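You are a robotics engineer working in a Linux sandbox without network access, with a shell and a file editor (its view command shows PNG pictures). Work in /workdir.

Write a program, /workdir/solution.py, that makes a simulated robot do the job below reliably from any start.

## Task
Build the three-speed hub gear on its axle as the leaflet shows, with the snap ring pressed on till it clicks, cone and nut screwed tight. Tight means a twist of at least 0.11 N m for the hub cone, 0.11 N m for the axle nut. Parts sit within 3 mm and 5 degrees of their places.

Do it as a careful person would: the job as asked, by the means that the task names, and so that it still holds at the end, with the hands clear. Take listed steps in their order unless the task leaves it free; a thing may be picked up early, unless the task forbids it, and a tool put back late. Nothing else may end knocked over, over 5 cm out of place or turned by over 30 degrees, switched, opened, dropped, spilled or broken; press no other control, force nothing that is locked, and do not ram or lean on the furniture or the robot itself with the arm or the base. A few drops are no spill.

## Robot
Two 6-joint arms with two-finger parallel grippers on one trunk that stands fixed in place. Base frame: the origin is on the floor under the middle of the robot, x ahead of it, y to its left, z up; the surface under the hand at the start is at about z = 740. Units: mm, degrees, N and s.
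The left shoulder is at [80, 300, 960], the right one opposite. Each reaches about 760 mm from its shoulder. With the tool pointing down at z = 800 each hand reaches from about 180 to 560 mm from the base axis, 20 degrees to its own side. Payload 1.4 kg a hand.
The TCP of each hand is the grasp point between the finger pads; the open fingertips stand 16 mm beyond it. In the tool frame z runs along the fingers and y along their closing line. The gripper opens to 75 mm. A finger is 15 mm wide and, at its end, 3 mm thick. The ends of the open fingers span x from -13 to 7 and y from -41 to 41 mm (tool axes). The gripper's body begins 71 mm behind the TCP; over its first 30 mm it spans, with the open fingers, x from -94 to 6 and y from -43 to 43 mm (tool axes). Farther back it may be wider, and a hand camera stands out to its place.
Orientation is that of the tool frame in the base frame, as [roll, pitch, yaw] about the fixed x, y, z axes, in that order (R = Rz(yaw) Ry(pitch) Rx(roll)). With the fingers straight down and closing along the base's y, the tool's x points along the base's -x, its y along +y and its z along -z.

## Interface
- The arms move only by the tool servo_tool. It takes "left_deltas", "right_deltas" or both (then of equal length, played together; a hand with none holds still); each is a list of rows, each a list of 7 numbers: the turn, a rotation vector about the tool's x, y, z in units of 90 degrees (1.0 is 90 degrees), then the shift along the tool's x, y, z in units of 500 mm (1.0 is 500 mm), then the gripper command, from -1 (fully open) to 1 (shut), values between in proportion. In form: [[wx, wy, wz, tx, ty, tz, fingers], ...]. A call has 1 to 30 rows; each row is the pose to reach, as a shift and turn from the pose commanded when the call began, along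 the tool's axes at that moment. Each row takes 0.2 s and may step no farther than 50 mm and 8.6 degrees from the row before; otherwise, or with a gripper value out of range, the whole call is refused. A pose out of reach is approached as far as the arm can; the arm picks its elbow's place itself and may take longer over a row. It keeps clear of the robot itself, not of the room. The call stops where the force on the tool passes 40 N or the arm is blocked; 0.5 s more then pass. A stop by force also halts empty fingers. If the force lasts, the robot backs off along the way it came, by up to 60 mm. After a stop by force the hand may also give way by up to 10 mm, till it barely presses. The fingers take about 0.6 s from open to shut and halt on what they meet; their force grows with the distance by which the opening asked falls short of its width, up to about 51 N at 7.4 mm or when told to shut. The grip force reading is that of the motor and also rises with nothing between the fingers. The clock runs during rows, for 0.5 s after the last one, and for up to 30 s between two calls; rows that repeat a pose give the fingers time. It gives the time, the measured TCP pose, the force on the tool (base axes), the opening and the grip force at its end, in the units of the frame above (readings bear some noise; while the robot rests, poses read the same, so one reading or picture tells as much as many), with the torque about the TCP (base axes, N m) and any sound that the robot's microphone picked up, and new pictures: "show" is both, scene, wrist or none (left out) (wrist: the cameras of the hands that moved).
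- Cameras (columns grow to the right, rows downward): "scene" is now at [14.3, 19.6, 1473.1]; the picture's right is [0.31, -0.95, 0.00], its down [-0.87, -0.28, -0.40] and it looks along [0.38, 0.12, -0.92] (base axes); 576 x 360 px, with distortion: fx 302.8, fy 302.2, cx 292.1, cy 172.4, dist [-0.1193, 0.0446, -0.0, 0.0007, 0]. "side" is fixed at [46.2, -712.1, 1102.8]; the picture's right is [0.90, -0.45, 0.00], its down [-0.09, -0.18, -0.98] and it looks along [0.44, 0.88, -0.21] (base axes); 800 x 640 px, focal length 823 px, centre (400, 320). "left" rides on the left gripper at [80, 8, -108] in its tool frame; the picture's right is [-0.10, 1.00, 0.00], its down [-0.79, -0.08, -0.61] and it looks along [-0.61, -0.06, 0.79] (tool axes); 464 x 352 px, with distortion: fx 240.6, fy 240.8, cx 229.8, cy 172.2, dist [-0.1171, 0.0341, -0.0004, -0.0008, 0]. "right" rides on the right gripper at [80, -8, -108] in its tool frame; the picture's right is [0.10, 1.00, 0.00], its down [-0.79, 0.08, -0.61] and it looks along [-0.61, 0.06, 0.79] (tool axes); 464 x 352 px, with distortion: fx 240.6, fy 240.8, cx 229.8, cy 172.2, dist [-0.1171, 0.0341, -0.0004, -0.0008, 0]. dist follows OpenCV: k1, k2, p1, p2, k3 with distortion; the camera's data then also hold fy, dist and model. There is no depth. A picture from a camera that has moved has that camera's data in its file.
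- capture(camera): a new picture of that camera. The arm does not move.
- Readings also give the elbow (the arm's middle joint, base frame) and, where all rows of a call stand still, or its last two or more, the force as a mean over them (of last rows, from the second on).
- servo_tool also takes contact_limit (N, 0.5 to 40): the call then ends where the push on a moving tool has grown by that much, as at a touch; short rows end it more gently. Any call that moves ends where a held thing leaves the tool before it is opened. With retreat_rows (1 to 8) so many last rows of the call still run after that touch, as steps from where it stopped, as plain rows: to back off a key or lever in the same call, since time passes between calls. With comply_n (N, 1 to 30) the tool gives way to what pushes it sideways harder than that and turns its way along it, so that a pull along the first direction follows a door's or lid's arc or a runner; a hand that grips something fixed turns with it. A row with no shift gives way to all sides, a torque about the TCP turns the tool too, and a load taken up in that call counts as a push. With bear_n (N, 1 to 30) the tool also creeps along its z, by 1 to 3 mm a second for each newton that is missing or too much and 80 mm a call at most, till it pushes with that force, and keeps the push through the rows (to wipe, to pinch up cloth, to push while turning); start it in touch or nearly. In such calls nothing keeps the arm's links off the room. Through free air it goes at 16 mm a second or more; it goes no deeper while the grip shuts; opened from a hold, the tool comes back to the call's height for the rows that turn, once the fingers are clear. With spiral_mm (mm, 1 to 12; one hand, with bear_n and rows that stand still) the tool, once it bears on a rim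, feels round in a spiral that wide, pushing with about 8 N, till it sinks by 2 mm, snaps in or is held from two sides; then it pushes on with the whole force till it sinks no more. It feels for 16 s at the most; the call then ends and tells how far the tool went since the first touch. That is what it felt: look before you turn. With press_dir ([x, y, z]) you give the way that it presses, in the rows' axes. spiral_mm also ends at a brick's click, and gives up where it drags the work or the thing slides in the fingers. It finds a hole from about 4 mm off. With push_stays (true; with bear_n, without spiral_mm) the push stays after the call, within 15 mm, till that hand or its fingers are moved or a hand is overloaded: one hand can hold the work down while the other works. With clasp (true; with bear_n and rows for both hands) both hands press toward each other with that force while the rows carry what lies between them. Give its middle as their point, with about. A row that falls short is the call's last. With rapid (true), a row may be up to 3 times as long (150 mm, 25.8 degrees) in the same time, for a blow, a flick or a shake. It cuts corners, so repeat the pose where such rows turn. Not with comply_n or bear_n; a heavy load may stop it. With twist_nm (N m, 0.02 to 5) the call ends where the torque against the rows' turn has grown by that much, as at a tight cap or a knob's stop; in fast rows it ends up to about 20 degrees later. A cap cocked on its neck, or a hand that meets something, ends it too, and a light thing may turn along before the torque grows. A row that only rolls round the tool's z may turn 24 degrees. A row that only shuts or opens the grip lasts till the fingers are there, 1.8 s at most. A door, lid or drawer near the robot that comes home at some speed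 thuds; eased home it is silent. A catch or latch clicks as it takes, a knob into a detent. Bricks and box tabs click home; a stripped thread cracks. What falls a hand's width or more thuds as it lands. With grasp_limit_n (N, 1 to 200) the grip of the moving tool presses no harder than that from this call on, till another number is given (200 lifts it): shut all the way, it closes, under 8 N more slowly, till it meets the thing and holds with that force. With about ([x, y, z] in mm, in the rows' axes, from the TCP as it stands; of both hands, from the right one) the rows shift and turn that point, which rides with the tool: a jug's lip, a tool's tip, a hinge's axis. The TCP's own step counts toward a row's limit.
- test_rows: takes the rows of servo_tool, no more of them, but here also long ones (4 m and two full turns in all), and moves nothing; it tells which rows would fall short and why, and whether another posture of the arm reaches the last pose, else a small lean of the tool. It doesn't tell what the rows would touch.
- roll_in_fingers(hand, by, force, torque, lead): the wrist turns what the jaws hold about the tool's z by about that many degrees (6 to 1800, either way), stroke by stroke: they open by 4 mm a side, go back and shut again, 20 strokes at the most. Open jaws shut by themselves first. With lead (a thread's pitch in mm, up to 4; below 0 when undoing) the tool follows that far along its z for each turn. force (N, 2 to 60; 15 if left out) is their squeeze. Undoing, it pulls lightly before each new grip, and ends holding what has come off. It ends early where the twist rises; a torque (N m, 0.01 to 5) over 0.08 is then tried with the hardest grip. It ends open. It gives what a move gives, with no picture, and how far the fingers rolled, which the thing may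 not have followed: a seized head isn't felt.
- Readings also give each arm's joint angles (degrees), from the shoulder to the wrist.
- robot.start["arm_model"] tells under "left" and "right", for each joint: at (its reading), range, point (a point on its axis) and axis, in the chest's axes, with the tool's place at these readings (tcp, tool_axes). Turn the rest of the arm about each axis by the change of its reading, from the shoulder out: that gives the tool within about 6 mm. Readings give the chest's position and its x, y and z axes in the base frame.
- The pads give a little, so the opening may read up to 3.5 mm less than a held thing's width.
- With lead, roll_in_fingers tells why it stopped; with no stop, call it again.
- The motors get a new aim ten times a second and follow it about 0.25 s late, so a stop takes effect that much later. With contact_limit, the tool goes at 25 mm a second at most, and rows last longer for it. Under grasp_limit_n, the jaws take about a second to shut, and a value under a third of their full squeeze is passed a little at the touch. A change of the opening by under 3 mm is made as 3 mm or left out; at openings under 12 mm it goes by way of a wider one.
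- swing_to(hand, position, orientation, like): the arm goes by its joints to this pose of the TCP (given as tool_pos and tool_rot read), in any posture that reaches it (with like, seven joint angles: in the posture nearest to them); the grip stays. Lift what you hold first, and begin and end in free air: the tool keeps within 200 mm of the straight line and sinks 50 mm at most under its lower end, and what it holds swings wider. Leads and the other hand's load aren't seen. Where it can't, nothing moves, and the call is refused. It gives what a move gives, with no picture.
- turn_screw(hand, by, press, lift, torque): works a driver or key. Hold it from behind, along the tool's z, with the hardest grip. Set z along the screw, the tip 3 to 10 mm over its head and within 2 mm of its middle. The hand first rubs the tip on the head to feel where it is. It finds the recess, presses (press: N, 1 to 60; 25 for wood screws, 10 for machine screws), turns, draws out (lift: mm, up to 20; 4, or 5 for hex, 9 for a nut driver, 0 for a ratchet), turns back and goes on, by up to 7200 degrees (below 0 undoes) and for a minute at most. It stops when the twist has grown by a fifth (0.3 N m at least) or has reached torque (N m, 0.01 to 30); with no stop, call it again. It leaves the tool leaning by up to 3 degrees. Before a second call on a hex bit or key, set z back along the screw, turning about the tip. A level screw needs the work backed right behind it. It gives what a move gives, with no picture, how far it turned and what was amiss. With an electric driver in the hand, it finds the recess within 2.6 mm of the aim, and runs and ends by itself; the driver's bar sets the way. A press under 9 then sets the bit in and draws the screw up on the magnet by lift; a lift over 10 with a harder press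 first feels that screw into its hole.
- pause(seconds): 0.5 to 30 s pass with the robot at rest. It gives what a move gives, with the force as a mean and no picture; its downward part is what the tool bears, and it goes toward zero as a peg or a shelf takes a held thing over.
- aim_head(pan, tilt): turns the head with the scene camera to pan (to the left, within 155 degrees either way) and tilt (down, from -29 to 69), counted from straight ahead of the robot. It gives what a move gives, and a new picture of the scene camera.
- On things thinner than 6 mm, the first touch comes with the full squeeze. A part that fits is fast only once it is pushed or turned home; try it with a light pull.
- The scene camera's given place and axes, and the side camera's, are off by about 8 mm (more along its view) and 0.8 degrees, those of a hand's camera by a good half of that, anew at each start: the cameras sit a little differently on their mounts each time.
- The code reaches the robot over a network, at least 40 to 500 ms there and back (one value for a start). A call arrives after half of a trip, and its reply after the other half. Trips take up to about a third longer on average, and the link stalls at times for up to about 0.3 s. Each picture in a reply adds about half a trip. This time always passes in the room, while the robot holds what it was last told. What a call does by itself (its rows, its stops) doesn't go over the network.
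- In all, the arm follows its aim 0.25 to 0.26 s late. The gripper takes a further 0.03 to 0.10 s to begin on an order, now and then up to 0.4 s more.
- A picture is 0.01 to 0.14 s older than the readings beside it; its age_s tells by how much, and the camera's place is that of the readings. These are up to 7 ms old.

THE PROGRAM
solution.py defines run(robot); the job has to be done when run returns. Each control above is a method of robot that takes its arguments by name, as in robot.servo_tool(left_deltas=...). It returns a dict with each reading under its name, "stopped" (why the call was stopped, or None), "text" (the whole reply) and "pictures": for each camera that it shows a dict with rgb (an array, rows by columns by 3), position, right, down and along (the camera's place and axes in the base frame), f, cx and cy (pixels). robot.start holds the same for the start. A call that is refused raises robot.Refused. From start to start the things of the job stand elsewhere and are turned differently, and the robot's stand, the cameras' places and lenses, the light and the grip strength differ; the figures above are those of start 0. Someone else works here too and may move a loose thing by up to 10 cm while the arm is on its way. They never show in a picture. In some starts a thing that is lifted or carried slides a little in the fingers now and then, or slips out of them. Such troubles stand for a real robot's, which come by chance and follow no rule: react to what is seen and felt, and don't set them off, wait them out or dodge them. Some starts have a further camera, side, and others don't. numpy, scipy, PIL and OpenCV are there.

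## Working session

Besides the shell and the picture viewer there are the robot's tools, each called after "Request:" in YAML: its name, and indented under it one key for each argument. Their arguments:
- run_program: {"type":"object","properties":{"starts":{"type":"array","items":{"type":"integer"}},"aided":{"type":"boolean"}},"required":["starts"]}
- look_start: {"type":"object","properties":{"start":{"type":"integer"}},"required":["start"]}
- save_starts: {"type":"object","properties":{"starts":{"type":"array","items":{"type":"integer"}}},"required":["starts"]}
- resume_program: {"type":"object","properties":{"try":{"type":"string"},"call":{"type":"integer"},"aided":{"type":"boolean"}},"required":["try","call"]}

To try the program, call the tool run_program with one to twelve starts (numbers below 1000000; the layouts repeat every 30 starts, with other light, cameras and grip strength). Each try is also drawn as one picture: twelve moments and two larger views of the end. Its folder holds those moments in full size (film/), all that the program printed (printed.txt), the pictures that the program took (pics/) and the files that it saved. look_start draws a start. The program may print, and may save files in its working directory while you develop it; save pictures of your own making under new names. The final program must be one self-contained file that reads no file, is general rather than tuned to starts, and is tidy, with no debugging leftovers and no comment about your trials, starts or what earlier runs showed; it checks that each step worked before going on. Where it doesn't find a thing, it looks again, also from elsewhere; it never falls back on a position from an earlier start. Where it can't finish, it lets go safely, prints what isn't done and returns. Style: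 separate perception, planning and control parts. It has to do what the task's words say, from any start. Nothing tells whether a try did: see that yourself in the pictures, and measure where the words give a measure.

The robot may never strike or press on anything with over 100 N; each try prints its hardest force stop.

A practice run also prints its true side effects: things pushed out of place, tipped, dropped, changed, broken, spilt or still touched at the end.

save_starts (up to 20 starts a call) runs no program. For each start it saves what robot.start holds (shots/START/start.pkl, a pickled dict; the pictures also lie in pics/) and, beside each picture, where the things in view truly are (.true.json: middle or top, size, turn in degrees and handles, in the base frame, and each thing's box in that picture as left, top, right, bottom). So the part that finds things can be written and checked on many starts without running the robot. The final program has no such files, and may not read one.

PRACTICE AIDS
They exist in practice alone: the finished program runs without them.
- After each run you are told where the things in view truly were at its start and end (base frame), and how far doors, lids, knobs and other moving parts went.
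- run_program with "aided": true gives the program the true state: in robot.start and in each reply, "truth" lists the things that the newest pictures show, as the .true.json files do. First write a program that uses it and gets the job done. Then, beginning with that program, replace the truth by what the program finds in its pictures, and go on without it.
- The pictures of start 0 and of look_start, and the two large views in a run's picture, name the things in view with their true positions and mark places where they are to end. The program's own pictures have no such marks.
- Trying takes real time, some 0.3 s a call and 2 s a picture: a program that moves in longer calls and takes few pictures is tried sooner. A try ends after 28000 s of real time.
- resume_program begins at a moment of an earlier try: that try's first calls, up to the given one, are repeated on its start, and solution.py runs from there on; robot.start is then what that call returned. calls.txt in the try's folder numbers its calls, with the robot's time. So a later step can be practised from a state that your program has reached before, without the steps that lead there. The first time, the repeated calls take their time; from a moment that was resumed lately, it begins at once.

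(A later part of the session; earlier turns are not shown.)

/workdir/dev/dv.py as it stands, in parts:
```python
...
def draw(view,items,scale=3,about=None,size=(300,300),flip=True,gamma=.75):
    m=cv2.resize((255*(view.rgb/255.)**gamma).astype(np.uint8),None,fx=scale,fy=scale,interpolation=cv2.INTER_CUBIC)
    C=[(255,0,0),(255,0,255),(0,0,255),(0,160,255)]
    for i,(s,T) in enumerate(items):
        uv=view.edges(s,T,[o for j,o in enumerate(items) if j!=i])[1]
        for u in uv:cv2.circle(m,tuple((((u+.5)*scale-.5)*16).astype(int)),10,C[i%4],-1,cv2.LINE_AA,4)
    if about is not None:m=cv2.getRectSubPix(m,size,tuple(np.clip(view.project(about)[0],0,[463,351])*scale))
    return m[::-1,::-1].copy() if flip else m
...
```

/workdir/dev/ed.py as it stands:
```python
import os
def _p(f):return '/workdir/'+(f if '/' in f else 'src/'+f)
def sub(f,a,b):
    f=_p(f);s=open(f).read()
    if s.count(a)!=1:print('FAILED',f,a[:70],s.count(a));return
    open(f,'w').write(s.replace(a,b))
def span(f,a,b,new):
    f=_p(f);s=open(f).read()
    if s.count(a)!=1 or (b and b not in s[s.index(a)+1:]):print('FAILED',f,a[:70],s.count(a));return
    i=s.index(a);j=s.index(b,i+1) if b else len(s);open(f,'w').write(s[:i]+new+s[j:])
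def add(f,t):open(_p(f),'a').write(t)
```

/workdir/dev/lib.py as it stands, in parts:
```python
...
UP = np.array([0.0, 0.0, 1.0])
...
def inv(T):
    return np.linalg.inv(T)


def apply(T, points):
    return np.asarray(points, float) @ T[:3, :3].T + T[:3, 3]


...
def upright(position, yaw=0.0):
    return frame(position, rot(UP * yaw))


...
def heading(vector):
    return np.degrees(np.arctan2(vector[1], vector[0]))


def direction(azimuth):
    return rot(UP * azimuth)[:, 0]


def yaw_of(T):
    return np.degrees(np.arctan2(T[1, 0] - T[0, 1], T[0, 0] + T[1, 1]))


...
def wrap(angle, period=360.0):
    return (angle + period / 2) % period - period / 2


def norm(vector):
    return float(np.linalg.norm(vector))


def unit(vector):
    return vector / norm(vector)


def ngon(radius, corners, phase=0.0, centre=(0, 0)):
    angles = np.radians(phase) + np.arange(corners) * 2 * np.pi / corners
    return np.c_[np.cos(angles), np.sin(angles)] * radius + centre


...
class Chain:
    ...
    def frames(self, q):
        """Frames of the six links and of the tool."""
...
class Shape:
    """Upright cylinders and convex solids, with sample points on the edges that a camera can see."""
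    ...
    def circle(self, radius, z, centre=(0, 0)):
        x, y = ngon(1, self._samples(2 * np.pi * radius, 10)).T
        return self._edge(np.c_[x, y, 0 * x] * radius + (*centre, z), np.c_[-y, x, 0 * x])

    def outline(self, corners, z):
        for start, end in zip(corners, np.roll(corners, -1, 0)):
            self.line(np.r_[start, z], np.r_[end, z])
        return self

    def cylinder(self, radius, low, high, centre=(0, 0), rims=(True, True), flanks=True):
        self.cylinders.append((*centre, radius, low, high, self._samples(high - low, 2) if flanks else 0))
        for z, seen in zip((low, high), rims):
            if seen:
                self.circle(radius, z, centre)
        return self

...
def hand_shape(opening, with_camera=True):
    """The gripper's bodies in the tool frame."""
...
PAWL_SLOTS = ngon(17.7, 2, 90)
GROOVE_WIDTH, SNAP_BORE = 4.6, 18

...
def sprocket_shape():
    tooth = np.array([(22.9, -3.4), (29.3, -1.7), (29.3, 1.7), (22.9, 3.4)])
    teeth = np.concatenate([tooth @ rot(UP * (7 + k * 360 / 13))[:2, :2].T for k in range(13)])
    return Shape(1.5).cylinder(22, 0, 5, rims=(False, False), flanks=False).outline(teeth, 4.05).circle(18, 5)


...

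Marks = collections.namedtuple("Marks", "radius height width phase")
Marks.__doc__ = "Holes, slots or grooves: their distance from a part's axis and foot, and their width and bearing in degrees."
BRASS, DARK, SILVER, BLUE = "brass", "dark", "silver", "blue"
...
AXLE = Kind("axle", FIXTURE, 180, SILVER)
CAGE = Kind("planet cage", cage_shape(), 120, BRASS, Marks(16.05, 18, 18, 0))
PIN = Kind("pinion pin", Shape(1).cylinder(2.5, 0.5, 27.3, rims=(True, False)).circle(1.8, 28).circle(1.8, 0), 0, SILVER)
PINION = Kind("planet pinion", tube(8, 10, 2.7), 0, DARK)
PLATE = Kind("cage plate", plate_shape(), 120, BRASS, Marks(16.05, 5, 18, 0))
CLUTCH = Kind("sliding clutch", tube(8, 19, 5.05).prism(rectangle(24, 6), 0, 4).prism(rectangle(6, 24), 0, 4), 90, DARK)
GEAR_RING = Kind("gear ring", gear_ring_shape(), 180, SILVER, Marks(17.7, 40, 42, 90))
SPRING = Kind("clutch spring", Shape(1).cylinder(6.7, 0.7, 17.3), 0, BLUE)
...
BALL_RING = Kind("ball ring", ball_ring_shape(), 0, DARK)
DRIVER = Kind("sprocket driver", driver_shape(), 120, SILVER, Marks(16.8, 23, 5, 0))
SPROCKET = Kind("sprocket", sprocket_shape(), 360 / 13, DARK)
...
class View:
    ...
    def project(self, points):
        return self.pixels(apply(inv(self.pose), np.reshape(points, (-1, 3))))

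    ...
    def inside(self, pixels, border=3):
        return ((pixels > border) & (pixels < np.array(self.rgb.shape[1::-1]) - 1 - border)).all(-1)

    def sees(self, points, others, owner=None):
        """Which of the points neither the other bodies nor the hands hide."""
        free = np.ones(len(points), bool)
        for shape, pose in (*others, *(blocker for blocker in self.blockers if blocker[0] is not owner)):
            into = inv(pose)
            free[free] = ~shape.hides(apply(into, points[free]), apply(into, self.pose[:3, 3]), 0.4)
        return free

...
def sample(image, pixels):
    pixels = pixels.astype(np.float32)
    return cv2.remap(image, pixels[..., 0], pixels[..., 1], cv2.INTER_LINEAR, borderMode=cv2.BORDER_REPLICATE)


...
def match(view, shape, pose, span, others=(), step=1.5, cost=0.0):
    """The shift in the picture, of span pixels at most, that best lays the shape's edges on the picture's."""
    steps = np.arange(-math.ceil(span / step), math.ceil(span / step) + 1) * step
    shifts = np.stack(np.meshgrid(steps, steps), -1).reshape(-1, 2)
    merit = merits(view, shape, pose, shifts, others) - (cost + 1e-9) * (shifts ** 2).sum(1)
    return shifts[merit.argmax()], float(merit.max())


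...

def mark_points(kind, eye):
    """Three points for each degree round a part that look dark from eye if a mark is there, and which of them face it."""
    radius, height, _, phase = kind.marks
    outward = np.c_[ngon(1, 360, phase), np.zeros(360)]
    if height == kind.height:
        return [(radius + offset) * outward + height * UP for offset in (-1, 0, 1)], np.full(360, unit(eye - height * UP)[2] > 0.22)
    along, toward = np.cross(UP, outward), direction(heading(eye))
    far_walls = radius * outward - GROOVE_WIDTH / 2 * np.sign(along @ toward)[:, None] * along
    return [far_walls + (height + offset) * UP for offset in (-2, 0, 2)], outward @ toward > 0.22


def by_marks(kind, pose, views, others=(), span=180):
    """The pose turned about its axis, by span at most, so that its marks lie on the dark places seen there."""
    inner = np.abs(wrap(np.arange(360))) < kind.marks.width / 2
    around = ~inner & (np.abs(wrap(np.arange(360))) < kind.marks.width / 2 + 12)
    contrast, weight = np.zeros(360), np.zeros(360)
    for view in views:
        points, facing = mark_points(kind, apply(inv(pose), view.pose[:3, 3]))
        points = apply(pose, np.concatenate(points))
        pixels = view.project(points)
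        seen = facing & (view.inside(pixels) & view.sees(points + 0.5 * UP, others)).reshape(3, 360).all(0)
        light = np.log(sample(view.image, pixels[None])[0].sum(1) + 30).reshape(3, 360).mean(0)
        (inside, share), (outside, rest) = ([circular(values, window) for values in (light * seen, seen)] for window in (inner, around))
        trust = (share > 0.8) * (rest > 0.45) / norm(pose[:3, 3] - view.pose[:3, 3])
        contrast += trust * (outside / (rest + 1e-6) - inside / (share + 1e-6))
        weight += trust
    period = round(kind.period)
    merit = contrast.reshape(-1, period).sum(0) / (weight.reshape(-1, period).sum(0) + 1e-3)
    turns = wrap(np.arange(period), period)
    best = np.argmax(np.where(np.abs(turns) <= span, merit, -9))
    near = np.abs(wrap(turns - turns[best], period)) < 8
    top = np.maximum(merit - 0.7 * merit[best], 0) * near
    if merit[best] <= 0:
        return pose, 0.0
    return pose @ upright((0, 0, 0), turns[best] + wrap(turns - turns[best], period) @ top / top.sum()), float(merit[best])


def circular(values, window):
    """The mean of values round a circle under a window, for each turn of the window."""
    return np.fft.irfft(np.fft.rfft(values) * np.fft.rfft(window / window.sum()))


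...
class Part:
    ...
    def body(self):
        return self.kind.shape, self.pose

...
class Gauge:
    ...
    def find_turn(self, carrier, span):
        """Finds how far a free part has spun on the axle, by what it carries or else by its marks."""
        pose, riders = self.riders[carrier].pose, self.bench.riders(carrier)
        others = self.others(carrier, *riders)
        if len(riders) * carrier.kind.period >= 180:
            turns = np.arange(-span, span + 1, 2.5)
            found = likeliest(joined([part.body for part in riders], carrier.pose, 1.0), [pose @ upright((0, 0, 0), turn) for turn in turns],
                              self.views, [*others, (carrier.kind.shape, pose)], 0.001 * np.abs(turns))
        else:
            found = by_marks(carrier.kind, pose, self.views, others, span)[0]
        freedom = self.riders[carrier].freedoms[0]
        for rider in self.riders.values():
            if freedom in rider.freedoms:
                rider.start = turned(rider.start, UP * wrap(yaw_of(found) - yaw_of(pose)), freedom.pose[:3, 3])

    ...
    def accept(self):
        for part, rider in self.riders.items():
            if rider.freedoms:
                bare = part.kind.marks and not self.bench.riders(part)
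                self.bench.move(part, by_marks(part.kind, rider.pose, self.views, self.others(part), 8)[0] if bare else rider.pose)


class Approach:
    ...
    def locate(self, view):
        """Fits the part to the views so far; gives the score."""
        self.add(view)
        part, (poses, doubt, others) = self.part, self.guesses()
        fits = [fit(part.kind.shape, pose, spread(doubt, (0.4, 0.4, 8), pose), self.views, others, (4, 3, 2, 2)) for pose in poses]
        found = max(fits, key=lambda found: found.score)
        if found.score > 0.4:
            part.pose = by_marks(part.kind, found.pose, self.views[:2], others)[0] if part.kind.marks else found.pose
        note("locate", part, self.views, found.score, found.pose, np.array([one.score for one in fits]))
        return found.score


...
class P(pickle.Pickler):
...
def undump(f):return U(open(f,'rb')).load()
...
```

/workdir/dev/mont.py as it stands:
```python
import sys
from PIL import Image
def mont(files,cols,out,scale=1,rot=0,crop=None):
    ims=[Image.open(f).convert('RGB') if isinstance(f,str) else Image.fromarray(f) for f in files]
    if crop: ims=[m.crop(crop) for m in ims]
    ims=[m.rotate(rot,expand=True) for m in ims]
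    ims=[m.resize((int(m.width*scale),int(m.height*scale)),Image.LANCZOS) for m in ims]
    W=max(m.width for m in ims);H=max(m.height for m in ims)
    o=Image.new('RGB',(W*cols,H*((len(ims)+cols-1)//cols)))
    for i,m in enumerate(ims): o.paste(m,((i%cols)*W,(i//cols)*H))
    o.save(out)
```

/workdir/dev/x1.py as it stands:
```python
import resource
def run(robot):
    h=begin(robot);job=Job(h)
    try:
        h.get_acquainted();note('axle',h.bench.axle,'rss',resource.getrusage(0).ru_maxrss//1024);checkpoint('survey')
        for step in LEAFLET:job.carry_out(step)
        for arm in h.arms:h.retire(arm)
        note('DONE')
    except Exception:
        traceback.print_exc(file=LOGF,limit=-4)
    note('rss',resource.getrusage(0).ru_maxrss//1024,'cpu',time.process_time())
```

View /workdir/pics/a.png

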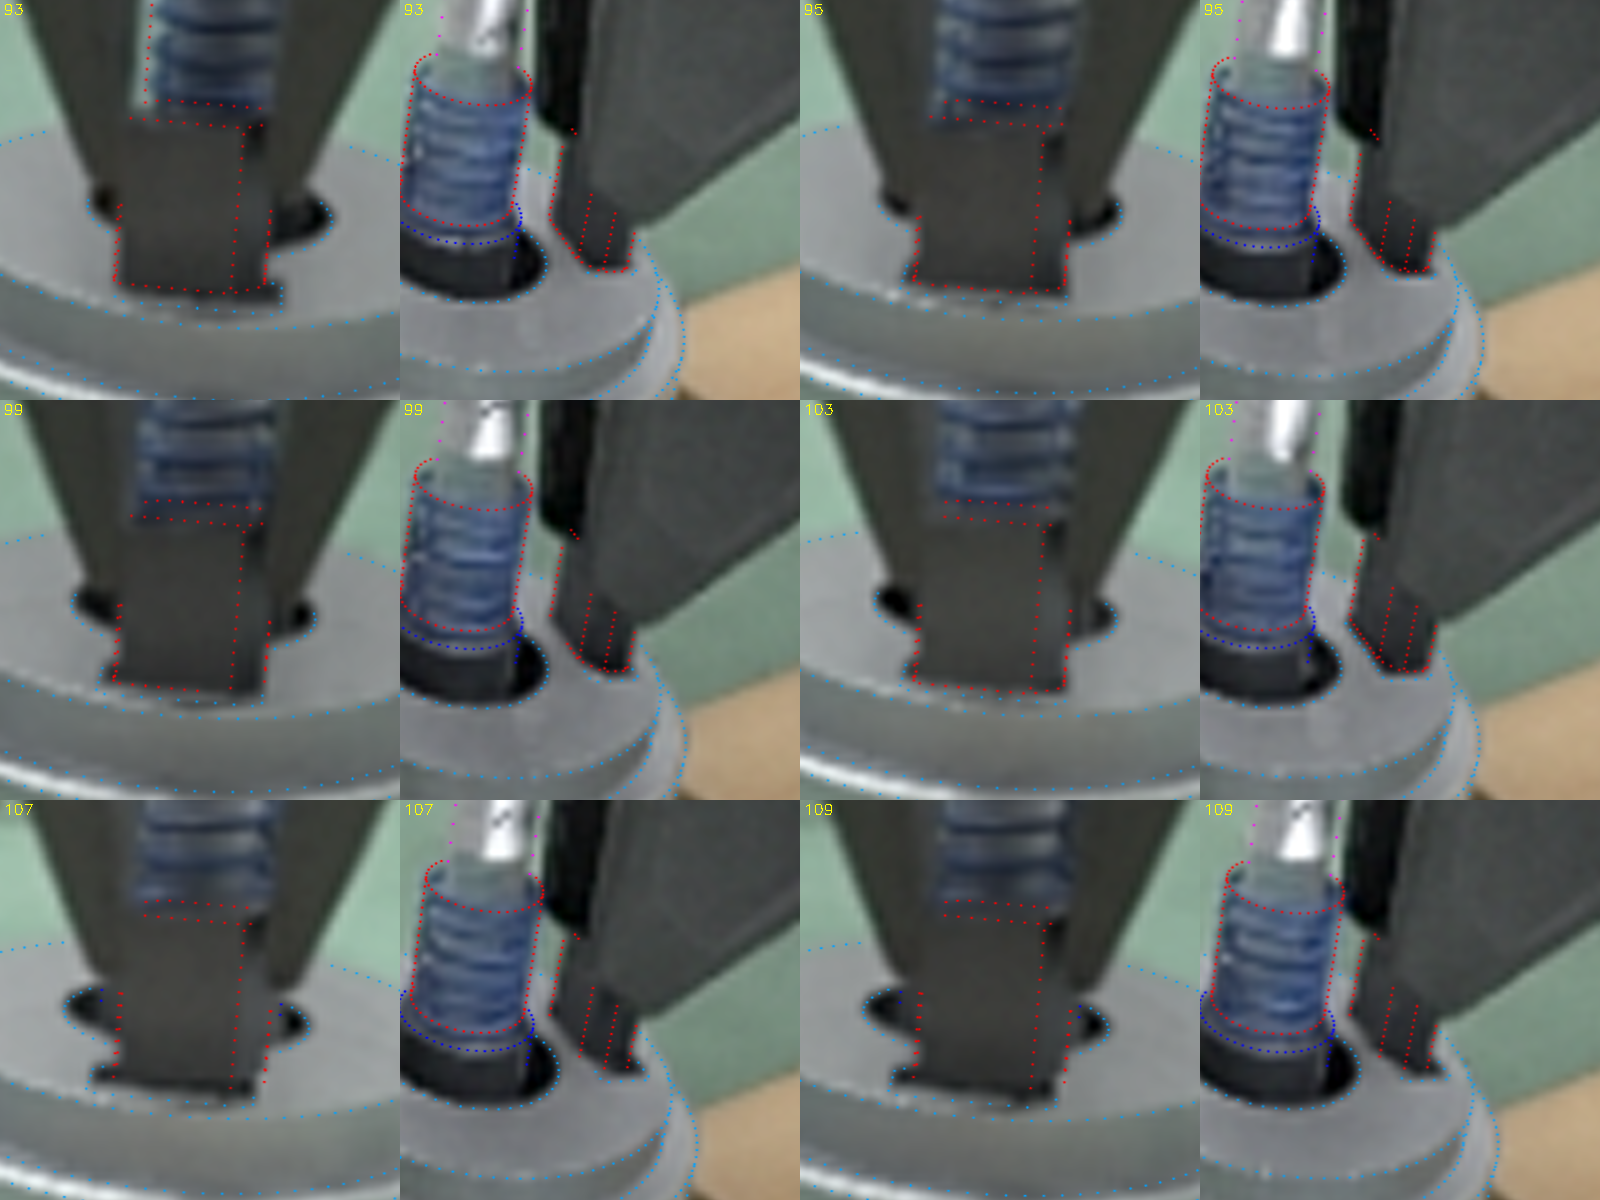

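```bash
cd /workdir; cat src/20_kinematics.py | sed -n 1,83p; awk '$1>=2836 && $1<=2847 || ($1>2757 && $1<2771)' runs/057_start39/moves.txt | cut -d' ' -f1-10
```

```text
# ---------------------------------------------------------------------------
# Kinematics
# ---------------------------------------------------------------------------

class Chain:
    """Nominal kinematics of one arm. Joints: swivel, shoulder, elbow, wrist pitch, yaw and roll."""

    AXES = (2, 1, 1, 1, 0, 2)
    MASSES = np.array([0.0, 1.47, 0.98, 0.47, 0.40, 0.70])

    def __init__(self, model, chest):
        real = [i for i, axis in enumerate(model["axis"]) if norm(axis) > 0.5]
        points = np.array(model["point"])[real] + chest
        axes = np.array(model["axis"])[real]
        tool = frame(np.array(model["tcp"]) + chest, rot(rotvec(np.array(model["tool_axes"]).T)))
        wrist = points[5] + axes[5] * np.dot(points[4] - points[5], axes[5])
        self.base = np.r_[points[0, :2], points[1, 2]]
        self.links = np.zeros((6, 3))
        self.links[0] = self.base
        self.links[1, 0] = norm(points[1] - self.base)
        self.links[2:5, 2] = [norm(points[2] - points[1]), norm(points[3] - points[2]), norm(wrist - points[3])]
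        self.tip = -apply(inv(tool), wrist)
        self.centres = np.r_[self.links[1:] / 2, [UP * 0.45 * self.tip[2]]]
        at = self.joints(tool)
        signs = np.sign([np.dot(T[:3, k], a) for T, k, a in zip(self.frames(at), self.AXES, axes)])
        travel = np.array(model["range"])[real] - np.array(model["at"])[real, None]
        self.limits = np.sort(at[:, None] + signs[:, None] * travel, axis=1)
        self.limits[2, 0] = 0.0

    def frames(self, q):
        """Frames of the six links and of the tool."""
        T, out = np.eye(4), []
        for link, axis, angle in zip(self.links, self.AXES, np.radians(q)):
            i, j = (axis + 1) % 3, (axis + 2) % 3
            step = frame(link)
            step[i, i] = step[j, j] = math.cos(angle)
            step[j, i] = math.sin(angle)
            step[i, j] = -step[j, i]
            T = T @ step
            out.append(T)
        return np.array(out + [T @ frame(self.tip)])

    def tool(self, q):
        return self.frames(q)[6]

    def joints(self, T):
        """Joint angles for a tool pose; out of reach the elbow comes out straight."""
        wrist = T[:3, 3] - T[:3, :3] @ self.tip - self.base
        swivel = math.atan2(wrist[1], wrist[0])
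        cos, sin = math.cos(swivel), math.sin(swivel)
        ahead, aside = cos * T[0] + sin * T[1], cos * T[1] - sin * T[0]
        lean = math.atan2(ahead[2], T[2, 2]) % (2 * math.pi)
        upper, fore, hand = self.links[2:5, 2]
        out = math.hypot(wrist[0], wrist[1]) - self.links[1, 0] - hand * math.sin(lean)
        up = wrist[2] - hand * math.cos(lean)
        elbow = math.acos(min(1, max(-1, (out ** 2 + up ** 2 - upper ** 2 - fore ** 2) / (2 * upper * fore))))
        shoulder = math.atan2(out, up) - math.atan2(fore * math.sin(elbow), upper + fore * math.cos(elbow))
        yaw = -math.asin(min(1, max(-1, aside[2])))
        return np.degrees([swivel, shoulder, elbow, lean - shoulder - elbow, yaw, math.atan2(aside[0], aside[1])])

    def margin(self, q):
        """Degrees between the joints and their nearest limit."""
        return min((q - self.limits[:, 0]).min(), (self.limits[:, 1] - q).min())

    def axes(self, frames):
        return frames[np.arange(6), :3, self.AXES]

    def gravity(self, q):
        """Torque (N m) of the arm's own weight about each joint."""
        frames = self.frames(q)
        centres = np.einsum("nij,nj->ni", frames[:6, :3, :3], self.centres) + frames[:6, :3, 3]
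        mass = np.cumsum(self.MASSES[::-1])[::-1]
        moment = np.cumsum((centres * self.MASSES[:, None])[::-1], axis=0)[::-1] - mass[:, None] * frames[:6, :3, 3]
        axes = self.axes(frames)
        return 9.81e-3 * (moment[:, 0] * axes[:, 1] - moment[:, 1] * axes[:, 0])

    def torques(self, q, force, moment=(0, 0, 0)):
        """Joint torques (N m) with which the TCP exerts a force and a moment."""
        frames = self.frames(q)
        levers = (frames[6, :3, 3] - frames[:6, :3, 3]) / 1000
        return (self.axes(frames) * (np.cross(levers, force) + moment)).sum(1)


2759 -1 0 20 -20.21 15.763 73.922 90.315 0.0 -0.21
2761 1 0 22 -40.169 59.122 19.045 94.47 -39.744 -85.061
2763 -1 0 11 13.958 33.529 66.862 48.141 -22.267 -26.369
2767 1 0 7 -40.199 57.104 29.761 85.802 -39.746 -85.101
2768 1 0 5 -40.199 57.104 29.761 85.802 -39.746 -85.101
2836 1 0 24 -21.286 56.056 32.868 84.239 43.887 80.081
2837 1 0 2 -21.255 55.846 33.182 83.714 44.011 79.255
2840 1 0 26 -40.203 57.033 30.75 84.887 -39.746 -85.106
2843 1 0 2 -24.731 33.719 75.207 34.895 28.81 30.684
2845 1 0 20 -40.203 57.033 30.75 84.887 -39.746 -85.106
```

```bash
cd /workdir/dev; cat > /tmp/v3.py <<'E'
from dv import *
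c,h=undump('../runs/057_start39/cp_built19.pkl');L,R=h.arms;b=h.bench
qr=np.array([13.958,33.529,66.862,48.141,-22.267,-26.369]);fr=R.chain.frames(qr+R.body.errors[:6])
hand=apply(fr[6],hand_shape(0).cloud)
print('axle',b.axle,'right tool',fr[6][:3,3],'joints',fr[:6,:3,3].round())
for q in [-40.203,57.033,30.75,84.887,-39.746,-85.106],[-24.731,33.719,75.207,34.895,28.81,30.684],[-21.286,56.056,32.868,84.239,43.887,80.081]:
    f=L.chain.frames(np.array(q)+L.body.errors[:6]);P=f[:,:3,3]
    print(P.round())
    for i in 2,3,4:
        seg=P[i]+np.outer(np.linspace(0,1,30),P[i+1]-P[i])
        own=apply(f[6],hand_shape(40).cloud)
        print(i,'to right hand',cKDTree(hand).query(seg)[0].min().round(),'clutter',cKDTree(b.clutter).query(seg)[0].min().round(),'own hand',cKDTree(own).query(seg)[0].min().round())
E
OMP_NUM_THREADS=1 PYTHONPATH=.:$PYTHONPATH python /tmp/v3.py; grep -h "TEXT" ../runs/05*/log.txt | cut -c1-150 | sort | uniq | head
```

```text
axle [506.03  40.49 740.  ] right tool [ 539.67 -124.59  911.31] joints [[  60. -300.  960.]
 [  79. -295.  960.]
 [ 222. -256. 1178.]
 [ 461. -191. 1132.]
 [ 499. -180. 1069.]
 [ 499. -180. 1069.]]
[[  60.  300.  960.]
 [  75.  287.  960.]
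 [ 247.  146. 1102.]
 [ 442.  -14. 1111.]
 [ 447.  -18. 1037.]
 [ 447.  -18. 1037.]
 [ 502.   37.  884.]]
2 to right hand 113.0 clutter 432.0 own hand 22.0
3 to right hand 94.0 clutter 397.0 own hand 1.0
4 to right hand 94.0 clutter 397.0 own hand 33.0
[[  60.  300.  960.]
 [  78.  292.  960.]
 [ 214.  232. 1178.]
 [ 432.  135. 1096.]
 [ 470.  118. 1035.]
 [ 470.  118. 1035.]
 [ 503.   45.  883.]]
2 to right hand 238.0 clutter 419.0 own hand 27.0
3 to right hand 195.0 clutter 362.0 own hand 1.0
4 to right hand 195.0 clutter 362.0 own hand 33.0
[[  60.  300.  960.]
 [  79.  293.  960.]
 [ 285.  216. 1106.]
 [ 521.  128. 1110.]
 [ 527.  125. 1036.]
 [ 527.  125. 1036.]
 [ 508.   48.  884.]]
2 to right hand 217.0 clutter 345.0 own hand 22.0
3 to right hand 193.0 clutter 310.0 own hand 1.0
4 to right hand 193.0 clutter 310.0 own hand 33.0
  TEXT 1102 right hand out of reach, approached as far as the arm can: row 2 (row 2: joint 4 at its end (1 is at the shoulder); short by 21.0 mm and 6
  TEXT 1313 heard: snap
  TEXT 1816 heard: snap
  TEXT 2209 stopped (left hand): the held thing left the tool; the commanded pose is now the measured one
  TEXT 2518 heard: snap
  TEXT 2555 heard: snap
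  TEXT 2636 heard: snap
  TEXT 2845 the left forearm leant on something, up to 4 N
```

```bash
cd /workdir/dev; cat > /tmp/v4.py <<'E'
from dv import *
c,h=undump('../runs/057_start49/cp_setback2546.pkl');b=h.bench
V=undump('../runs/057_start49/sweep2629.pkl')
p=apply(b.tray,(-17,-86,22));V=[v for v in V if v.inside(v.project(p)[0],20)]
V.sort(key=lambda v:norm(v.pose[:3,3]-p))
ims=[draw(v,[],3.5,p,(400,400)) for v in V[:4]]
for n in 343,346:
    tag,kind,pose,views,bodies=undump(f'../runs/057_start49/n{n}.pkl')
    ims+=[draw(views[-1],[],3.5,pose[:3,3],(400,400)),draw(views[-1],[(kind.shape,pose)],3.5,pose[:3,3],(400,400))]
mont(ims,4,'../pics/a.png')
E
rm -f ../pics/a.png; OMP_NUM_THREADS=1 PYTHONPATH=.:$PYTHONPATH python /tmp/v4.py; grep -h "gripped" ../runs/057*/log.txt | awk '{print $4, $3}' | sort -n | awk '{a[$1]=a[$1]" "$2} END{for(k in a)print k":"a[k]}' | sort -n | cut -c1-200
```

```text
5: 3.5 3.5 3.5 3.5 3.5 3.5 3.5 3.5 3.5 3.5 3.5 3.6 3.6 3.6 3.6 3.7 3.7 3.7 3.7 3.7 3.8 3.8 3.9 3.9 3.9 3.9 3.9
12: 10.5 10.7 10.8 10.8 10.9 10.9 10.9 10.9 10.9 10.9 10.9 11.0 11.0
14: 12.0 12.1 12.2 12.3 13.1
14.8: 13.2 13.2 13.3 13.3 13.3 13.3 13.3 13.3 13.3 13.4 13.4 13.5 13.9 14.0 14.0 14.0 14.0 14.0 14.0 14.0 14.0 14.0 14.1 14.3 14.3 14.3
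15: 13.9 14.4 14.7 14.7 14.8 14.8
17: 16.0 16.0 16.0 16.2
23.6: 21.4 21.4 22.7 23.0
24.8: 22.2 23.5 23.8
35.2: 33.8 33.8 33.8 33.9 34.0
43.9: 41.7 41.9 42.1 42.2
44: 42.4 42.4 42.4 42.4 42.4 42.5 42.5 42.5 42.5 42.5 42.5 42.5 42.5 42.6 42.6 42.8 42.8
47.2: 46.0 46.0 46.2 46.2 46.2 46.4 46.4 46.4 46.4 46.4 46.4 46.4 46.4 46.4 46.5 46.5 46.5 46.5 46.5 46.5 46.5 46.6 46.6 46.6 46.6 46.6 46.6 46.6 46.6 46.6 46.7 46.7 46.7 46.7 46.7 46.7 46.7 46.7 46.7
56: 54.6 54.9 55.0 55.0 55.1 55.2 55.4 55.4 55.5 55.5 55.6 55.7 55.8 55.8 55.8 55.8 55.8 55.8 55.8 55.8 55.9 55.9 56.0
58: 43.0 50.0 50.0 56.2 56.2 56.3 56.4 56.4 56.4 56.8 56.9 56.9 57.1 57.3 57.4 57.5
```

View /workdir/pics/a.png

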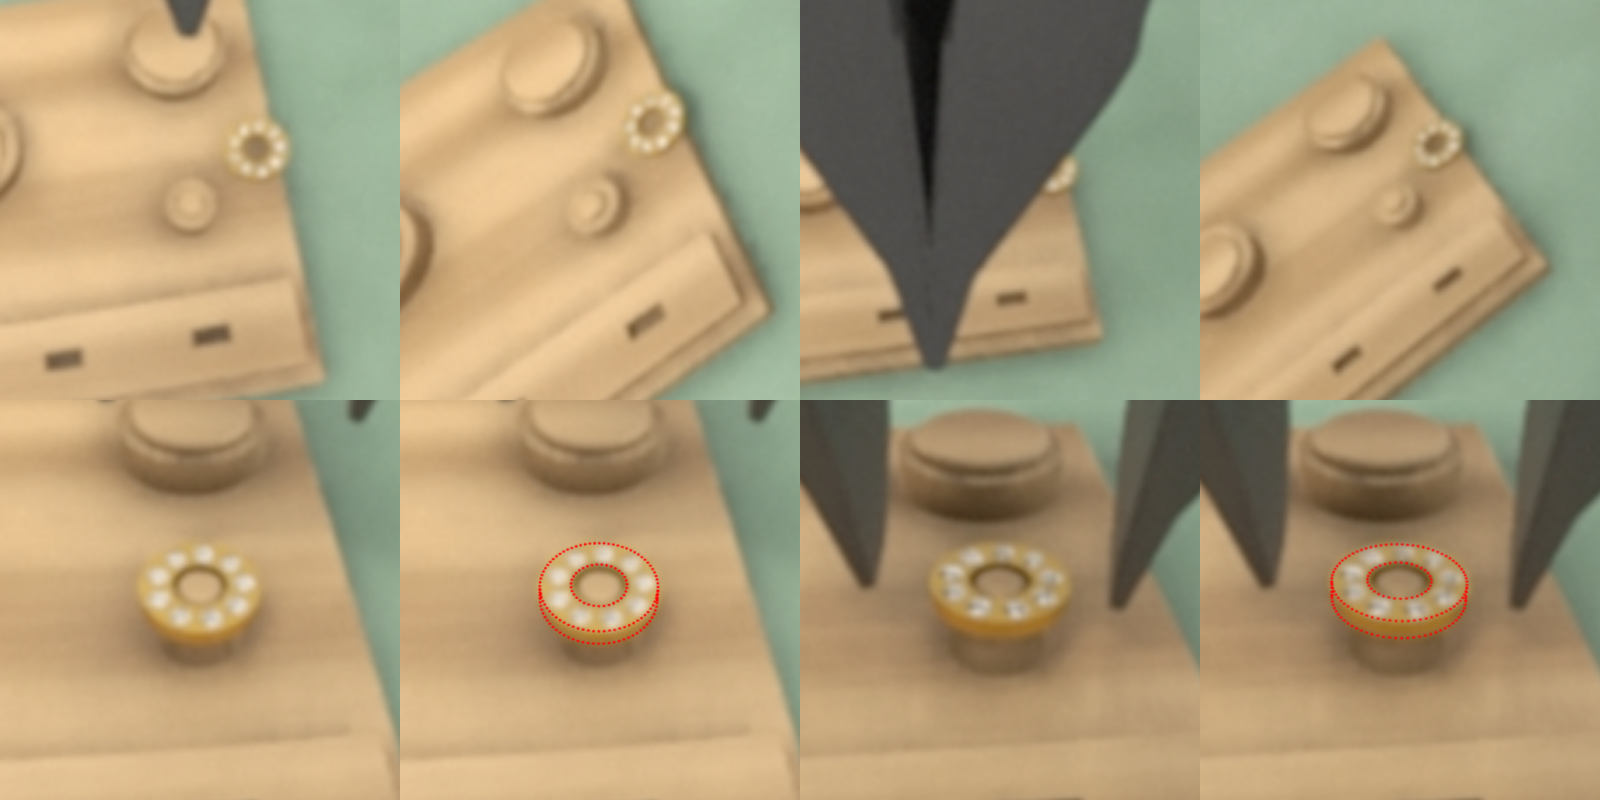

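```bash
cd /workdir/dev; cat > /tmp/t30.py <<'E'
from dv import *
import lib,re
def marks2(kind,pose,views,others=(),span=180,W=14,S=7,R=17.3):
    th=wrap(np.arange(360));inner=np.abs(th)<W/2
    sides=[(s*th>W/2+1)&(s*th<W/2+1+S) for s in(1,-1)]
    contrast,weight=np.zeros(360),np.zeros(360)
    for view in views:
        eye=apply(inv(pose),view.pose[:3,3]);outward=np.c_[ngon(1,360,0),np.zeros(360)]
        HS=(15.5,18,20.5,23,25)
        points=apply(pose,np.concatenate([R*outward+h*UP for h in HS]));facing=outward@direction(heading(eye))>0.35
        pixels=view.project(points)
        seen=(view.inside(pixels)&view.sees(points+0.5*UP,others)).reshape(-1,360)&facing
        light=np.log(sample(view.image,pixels[None])[0].sum(1)+30).reshape(-1,360)
        for l,s in zip(light,seen):
            (i,a),(le,b),(ri,c)=([circular(v,w) for v in(l*s,s)] for w in(inner,*sides))
            trust=(np.minimum.reduce([a,b,c])>0.8)/norm(eye)
            contrast+=trust*(np.minimum(le/(b+1e-6),ri/(c+1e-6))-i/(a+1e-6));weight+=trust
    merit=contrast.reshape(-1,120).sum(0)/(weight.reshape(-1,120).sum(0)+5e-3)
    turns=wrap(np.arange(120),120);best=np.argmax(np.where(np.abs(turns)<=span,merit,-9))
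    near=np.abs(wrap(turns-turns[best],120))<8;top=np.maximum(merit-.7*merit[best],0)*near
    if merit[best]<=0:return 0,0,0
    return turns[best]+wrap(turns-turns[best],120)@top/top.sum(),merit[best],merit[np.abs(wrap(turns-turns[best],120))>12].max()
for s in 44,39,51,53,49:
    d=f'../runs/057_start{s}'
    for l in open(d+'/log.txt'):
        m=re.match(r'\[(\d+) c\d+\] (\w+) sprocket',l)
        if not m:continue
        n=int(m[1]);tag,kind,pose,views,bodies=undump(f'{d}/n{n:03d}.pkl');others=[b for b in bodies if norm((b[1]-pose)[:2,3])<40]
        if kind is SPROCKET:
            if tag=='locate' or (s==44 and n>143):continue
            others=[b for b in others if b[0] is not DRIVER.shape]+[(kind.shape,pose)];pose=[b[1] for b in bodies if b[0] is DRIVER.shape][0]
        if tag=='locate':views=views[-2:]
        y=yaw_of(pose)
        print(s,n,tag[0],kind.name[-6:],round(y,1),'old',round(yaw_of(by_marks(DRIVER,pose,views,others)[0]),1),'new',*[np.array(marks2(DRIVER,pose,vs,others))+(y,0,0) for vs in(views,views[:1],views[1:])])
E
OMP_NUM_THREADS=1 PYTHONPATH=.:$PYTHONPATH python /tmp/t30.py
```

```text
44 126 l driver -0.0 old -11.6 new [-0.06  0.07  0.  ] [0.44 0.21 0.01] [-8.43  0.18  0.  ]
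44 127 l driver -11.8 old -16.3 new [-9.89  0.13  0.01] [-13.65   0.17   0.04] [-8.36  0.21  0.  ]
44 128 l driver -15.4 old -10.7 new [-7.12  0.21  0.  ] [-7.21  0.21  0.  ] [-7.04  0.19  0.  ]
44 129 g driver 10.5 old 10.5 new [13.24  0.21  0.  ] [13.24  0.21  0.03] [10.48  0.    0.  ]
44 130 g driver 11.5 old 11.4 new [14.09  0.2   0.  ] [14.09  0.2   0.04] [11.45  0.    0.  ]
44 131 g driver 11.5 old 11.6 new [14.15  0.23  0.01] [14.15  0.23  0.05] [11.51  0.    0.  ]
44 132 g driver 11.6 old 11.7 new [14.4   0.25  0.  ] [14.4   0.25  0.04] [11.62  0.    0.  ]
44 133 g driver 11.8 old 11.8 new [15.63  0.16  0.  ] [14.95  0.18  0.02] [17.26  0.11  0.01]
44 137 g rocket 13.4 old 13.4 new [-37.88   0.05  -0.  ] [-38.53   0.06   0.04] [16.63  0.12  0.03]
44 138 g rocket 3.2 old 3.6 new [44.7   0.13  0.05] [43.47  0.17  0.04] [15.69  0.11  0.03]
44 139 g rocket 3.2 old 3.2 new [-40.07   0.05   0.04] [33.32  0.12  0.09] [12.76  0.06  0.02]
44 140 g rocket 3.2 old 3.2 new [13.24  0.02  0.01] [2.75 0.1  0.  ] [13.96  0.08  0.01]
44 141 g rocket 3.2 old 3.2 new [54.57  0.03  0.  ] [3.23 0.   0.  ] [54.57  0.03  0.  ]
44 142 g rocket 3.2 old 3.2 new [-45.07   0.02   0.01] [3.23 0.   0.  ] [-45.07   0.02   0.01]
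44 143 g rocket 3.2 old 3.2 new [-28.89   0.14   0.13] [-29.06   0.14   0.13] [3.23 0.   0.  ]
39 260 l driver 0.0 old 54.1 new [56.56  0.11  0.02] [54.31  0.1   0.02] [58.16  0.15  0.05]
39 261 l driver 53.7 old 53.5 new [57.67  0.16  0.04] [57.43  0.15  0.05] [57.91  0.16  0.03]
39 262 l driver 53.3 old 53.9 new [57.61  0.18  0.  ] [57.86  0.16  0.03] [57.33  0.17  0.03]
39 263 g driver 47.9 old 47.9 new [51.32  0.19  0.  ] [51.58  0.16  0.  ] [50.84  0.2   0.  ]
39 264 g driver 47.2 old 47.2 new [50.61  0.19  0.  ] [50.85  0.16  0.  ] [50.16  0.22  0.  ]
39 265 g driver 46.7 old 46.7 new [50.29  0.19  0.01] [50.84  0.17  0.01] [49.42  0.19  0.  ]
39 266 g driver 46.0 old 46.1 new [49.91  0.17  0.01] [50.72  0.18  0.01] [47.95  0.18  0.  ]
39 267 g driver 47.3 old 47.3 new [50.97  0.06  0.01] [59.33  0.06  0.04] [48.48  0.21  0.01]
39 271 g rocket 51.2 old 51.2 new [48.91  0.18  0.01] [49.33  0.16  0.04] [48.82  0.16  0.02]
39 272 g rocket 51.2 old 2.6 new [49.71  0.17  0.02] [99.97  0.06  0.  ] [50.55  0.17 -0.01]
39 273 g rocket 51.2 old 51.2 new [49.83  0.07  0.07] [100.77   0.12   0.01] [52.82  0.09  0.02]
39 274 g rocket 51.7 old 51.5 new [48.99  0.11  0.01] [22.76  0.01  0.01] [48.99  0.11  0.01]
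51 122 l driver -0.0 old -35.2 new [-38.49   0.08  -0.01] [-41.     0.14   0.02] [-34.99   0.08   0.02]
51 123 l driver -34.9 old -35.4 new [-35.35   0.09   0.02] [-35.     0.07   0.02] [-35.57   0.08   0.02]
51 124 l driver -35.2 old -36.0 new [-36.07   0.12   0.  ] [-35.78   0.09   0.02] [-36.31   0.14   0.02]
51 125 g driver -71.4 old -71.3 new [-70.36   0.04   0.01] [-70.41   0.04   0.02] [-69.2    0.03   0.  ]
51 126 g driver -71.3 old -71.7 new [-70.83   0.05   0.02] [-70.67   0.04   0.02] [-71.93   0.05   0.  ]
51 127 g driver -72.7 old -72.6 new [-72.25   0.09   0.02] [-72.24   0.08   0.02] [-72.57   0.08   0.  ]
51 128 g driver -72.8 old -72.8 new [-73.     0.1    0.02] [-73.02   0.09   0.02] [-72.99   0.07   0.  ]
51 129 g driver -75.1 old -75.2 new [-73.42   0.14   0.05] [-74.49   0.08   0.05] [-72.73   0.23   0.01]
51 134 g rocket -73.9 old -73.9 new [-72.25   0.13   0.05] [-71.76   0.08   0.06] [-72.2    0.18   0.02]
51 135 g rocket -70.7 old -40.0 new [-73.88   0.07  -0.01] [-76.73   0.07   0.  ] [-72.91   0.13   0.01]
51 136 g rocket -70.6 old -70.6 new [-74.63   0.11   0.01] [-74.63   0.11   0.  ] [-99.46   0.01   0.  ]
51 137 g rocket -70.5 old -73.2 new [-72.55   0.22   0.04] [-73.04   0.23   0.04] [-72.54   0.13   0.02]
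53 346 l driver -0.0 old 45.1 new [55.69  0.13  0.01] [55.96  0.25  0.02] [47.89  0.04  0.01]
53 347 l driver 44.8 old 42.8 new [46.94  0.05  0.01] [41.29  0.04  0.01] [47.51  0.09  0.01]
53 348 l driver 41.0 old 44.0 new [47.61  0.1   0.  ] [48.1   0.09  0.01] [47.37  0.1   0.  ]
53 349 l driver 41.2 old 43.4 new [47.18  0.08  0.  ] [46.4   0.09  0.  ] [47.98  0.07  0.  ]
53 350 g driver 33.6 old 33.6 new [37.16  0.19  0.01] [37.17  0.21  0.01] [37.28  0.11  0.01]
53 351 g driver 33.8 old 33.8 new [37.06  0.19  0.01] [37.18  0.19  0.01] [36.43  0.15  0.01]
53 352 g driver 33.6 old 33.6 new [37.14  0.17  0.01] [37.36  0.16  0.01] [35.96  0.13  0.02]
53 353 g driver 33.2 old 33.2 new [36.56  0.18  0.  ] [36.75  0.18  0.  ] [35.22  0.12  0.02]
53 354 g driver 33.4 old 33.4 new [36.09  0.13  0.01] [35.98  0.09  0.01] [36.16  0.15  0.01]
53 358 g rocket 36.0 old 35.5 new [33.31  0.18  0.01] [32.49  0.19  0.04] [34.91  0.2   0.  ]
53 359 g rocket 39.8 old 88.9 new [34.05  0.09  0.07] [85.9  0.1  0. ] [35.07  0.09 -0.  ]
53 360 g rocket 39.8 old 39.8 new [40.15  0.1   0.07] [91.99  0.12  0.1 ] [4.43 0.03 0.  ]
53 361 g rocket 42.2 old 9.1 new [34.47  0.1   0.06] [91.45  0.1   0.  ] [34.47  0.1   0.  ]
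53 362 g rocket 48.4 old 48.5 new [42.78  0.11  0.04] [96.44  0.12  0.11] [36.18  0.02  0.01]
53 363 g rocket 35.8 old -19.3 new [36.6   0.07  0.06] [-20.5    0.11   0.02] [35.48  0.15  0.  ]
53 364 g rocket 35.8 old 35.8 new [7.8  0.04 0.01] [5.73 0.06 0.02] [15.52  0.02  0.  ]
53 365 g rocket 35.4 old 38.3 new [34.69  0.17  0.  ] [34.62  0.18  0.02] [35.7   0.07  0.  ]
49 320 l driver -0.0 old -39.9 new [-31.02   0.07   0.02] [-30.56   0.1    0.02] [-34.19   0.04   0.01]
49 321 l driver -39.7 old -42.6 new [-36.56   0.07   0.01] [-39.     0.04   0.  ] [-35.89   0.09   0.02]
49 322 l driver -44.4 old -40.9 new [-36.38   0.1    0.01] [-36.71   0.1    0.02] [-35.98   0.1    0.01]
49 323 g driver -11.3 old -11.4 new [-8.76  0.1   0.  ] [-8.76  0.1   0.01] [-11.31   0.     0.  ]
49 324 g driver -11.1 old -11.1 new [-8.62  0.09  0.  ] [-8.62  0.09  0.01] [-11.08   0.     0.  ]
49 325 g driver -12.8 old -12.9 new [-8.6  0.1  0. ] [-8.6  0.1  0. ] [-12.82   0.     0.  ]
49 326 g driver -11.6 old -11.6 new [-7.97  0.14  0.  ] [-7.97  0.14  0.  ] [-11.59   0.     0.  ]
49 327 g driver -12.5 old -12.5 new [-7.89  0.15  0.02] [-8.11  0.13  0.05] [-7.49  0.16  0.01]
49 331 g rocket -12.4 old -12.4 new [-5.96  0.1   0.03] [-5.23  0.09  0.03] [-6.81  0.11  0.  ]
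49 332 g rocket -12.4 old 23.8 new [-9.12  0.19  0.05] [-9.64  0.18  0.05] [-8.17  0.16  0.  ]
49 333 g rocket -12.4 old -12.4 new [-14.72   0.05   0.  ] [-15.39   0.1    0.  ] [-8.43  0.06  0.  ]
49 334 g rocket -13.3 old -13.2 new [-6.95  0.13  0.02] [-6.5   0.14  0.02] [-7.8   0.09  0.01]
```

```bash
cd /workdir/dev; cp lib.py lib_old.py; cat > /tmp/e.py <<'E'
from ed import *
span('40_vision.py','def mark_points','def circular','''def by_marks(kind, pose, views, others=(), span=180):
    """The pose turned about its axis, by span at most, so that its marks lie on places darker than both their sides."""
    rings, width, phase = kind.marks
    bearings, outward = wrap(np.arange(360)), np.c_[ngon(1, 360, phase), np.zeros(360)]
    windows = [np.abs(bearings) < width / 2] + [np.abs(bearings - side * (width / 2 + 4.5)) < 3.6 for side in (1, -1)]
    contrast, weight = np.zeros(360), np.zeros(360)
    for view, (radius, height) in itertools.product(views, rings):
        eye, points = apply(inv(pose), view.pose[:3, 3]), apply(pose, radius * outward + height * UP)
        facing = unit(eye - height * UP)[2] > 0.22 if height == kind.height else outward @ direction(heading(eye)) > 0.35
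        pixels = view.project(points)
        seen = facing & view.inside(pixels) & view.sees(points + 0.5 * UP, others)
        light = np.log(sample(view.image, pixels[None])[0].sum(1) + 30)
        shares = np.array([circular(seen, window) for window in windows])
        inside, *sides = np.array([circular(light * seen, window) for window in windows]) / (shares + 1e-6)
        trust = (shares.min(0) > 0.75) / norm(eye)
        contrast += trust * (np.minimum(*sides) - inside)
        weight += trust
    period = round(kind.period)
    merit = contrast.reshape(-1, period).sum(0) / (weight.reshape(-1, period).sum(0) + 1e-3 * len(rings))
    turns = wrap(np.arange(period), period)
    best = np.argmax(np.where(np.abs(turns) <= span, merit, -9))
    if merit[best] < 0.04:
        return pose
    offsets = wrap(turns - turns[best], period)
    top = np.maximum(merit - 0.7 * merit[best], 0) * (np.abs(offsets) < 8)
    return pose @ upright((0, 0, 0), turns[best] + offsets @ top / top.sum())


''')
sub('34_parts.py','''Marks = collections.namedtuple("Marks", "radius height width phase")
Marks.__doc__ = "Holes, slots or grooves: their distance from a part's axis and foot, and their width and bearing in degrees."''','''Marks = collections.namedtuple("Marks", "rings width phase")
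Marks.__doc__ = "Holes, slots or grooves: circles (radius and height) that run through them, and their width and bearing in degrees."''')
sub('34_parts.py','Marks(16.05, 18, 18, 0)','Marks([(radius, 18) for radius in (15, 16, 17)], 18, 0)')
sub('34_parts.py','Marks(16.05, 5, 18, 0)','Marks([(radius, 5) for radius in (15, 16, 17)], 18, 0)')
sub('34_parts.py','Marks(17.7, 40, 42, 90)','Marks([(radius, 40) for radius in (16.7, 17.7, 18.7)], 42, 90)')
sub('34_parts.py','Marks(16.8, 23, 5, 0)','Marks([(17.3, height) for height in (15.5, 18, 20.5, 23, 25)], 14, 0)')
sub('34_parts.py','GROOVE_WIDTH, SNAP_BORE = 4.6, 18','SNAP_BORE = 18')
sub('34_parts.py','''    return Shape(1.5).cylinder(22, 0, 5, rims=(False, False), flanks=False).outline(teeth, 4.05).circle(18, 5)''','''    shape = Shape(1.5).outline(teeth, 4.05).circle(18, 5)
    return shape.cylinder(22, 0, 5, rims=(False, False), flanks=False).cylinder(29.3, 1, 4, rims=(False, False), flanks=False)''')
sub('49_gauging.py','others, span)[0]','others, span)')
sub('49_gauging.py','self.others(part), 8)[0]','self.others(part), 8)')
sub('49_gauging.py','self.views[:2], others)[0]','self.views[:2], others)')
E
PYTHONPATH=. python /tmp/e.py; cd ..; ./build.py x1.py; cd dev; cat > /tmp/t31.py <<'E'
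from dv import *
import lib_old,re
OLD={k.name:k for k in(lib_old.CAGE,lib_old.PLATE,lib_old.GEAR_RING)}
for s in 44,39,51,53:
  d=f'../runs/057_start{s}'
  for name in OLD:
    out=[]
    for l in open(d+'/log.txt'):
        m=re.match(r'\[(\d+) c\d+\] (\w+) '+name,l)
        if not m or len(out)>9:continue
        n=int(m[1]);tag,kind,pose,views,bodies=undump(f'{d}/n{n:03d}.pkl');others=[b for b in bodies if norm((b[1]-pose)[:2,3])<40]
        if tag=='locate':views=views[:2]
        y=yaw_of(pose);P=kind.period
        o=wrap(yaw_of(lib_old.by_marks(OLD[name],pose,views,others)[0])-y,P);w=wrap(yaw_of(by_marks(kind,pose,views,others))-y,P)
        out.append(f'{tag[0]}{o:.0f}/{w:.0f}')
    print(s,name,*out)
E
OMP_NUM_THREADS=1 PYTHONPATH=.:$PYTHONPATH python /tmp/t31.py
```

```text
44 planet cage l0/-0 l1/0 l0/0 g0/0 g0/0 g-0/-2 g-0/-1 g0/-0
44 cage plate l0/0 l-0/-0 l-0/-0 g-0/0 g-0/0 g-0/0 g0/-0 g15/0
44 gear ring l89/89 l-1/-1 l-0/-0 g0/-0 g0/-0 g0/-0 g0/-0 g0/-0
39 planet cage l-19/-19 l-0/-0 l-0/-0 g0/0 g0/0 g-0/1 g1/2 g0/-1
39 cage plate l0/0 l0/-0 l0/-0 g-0/-0 g-0/-0 g0/-1 g-0/-1 g0/-0 g0/-1 g0/-1
39 gear ring l-1/-1 l-1/-1 l-1/-1 g0/0 g-16/0 g21/0 g22/0 g-0/-0
51 planet cage l-0/-0 l-0/-1 l-0/-0 g0/0 g0/0 g-0/1 g0/-0 g-0/0
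51 cage plate l0/0 l0/0 l0/0 g-0/-0 g0/-0 g0/-0 g0/-0 g0/-0 g0/-0 g-14/0
51 gear ring l-67/-67 l-1/-1 l0/-0 g0/0 g0/-1 g-0/-1 g0/-1 g-0/-0
53 planet cage l-51/-51 l-0/-0 l-1/0 g0/0 g0/0 g-0/-1 g-0/-1 g0/-1 g0/-0 g-0/-1
53 cage plate l-0/-0 l0/0 l0/0 l0/0 g0/-0 g0/-0 g0/0 g-0/0 g0/-0 g-0/-0
53 gear ring l0/0 l-0/-0 l-0/-0 g-0/-0 g0/-0 g-0/-0 g0/-0 g-0/1
```

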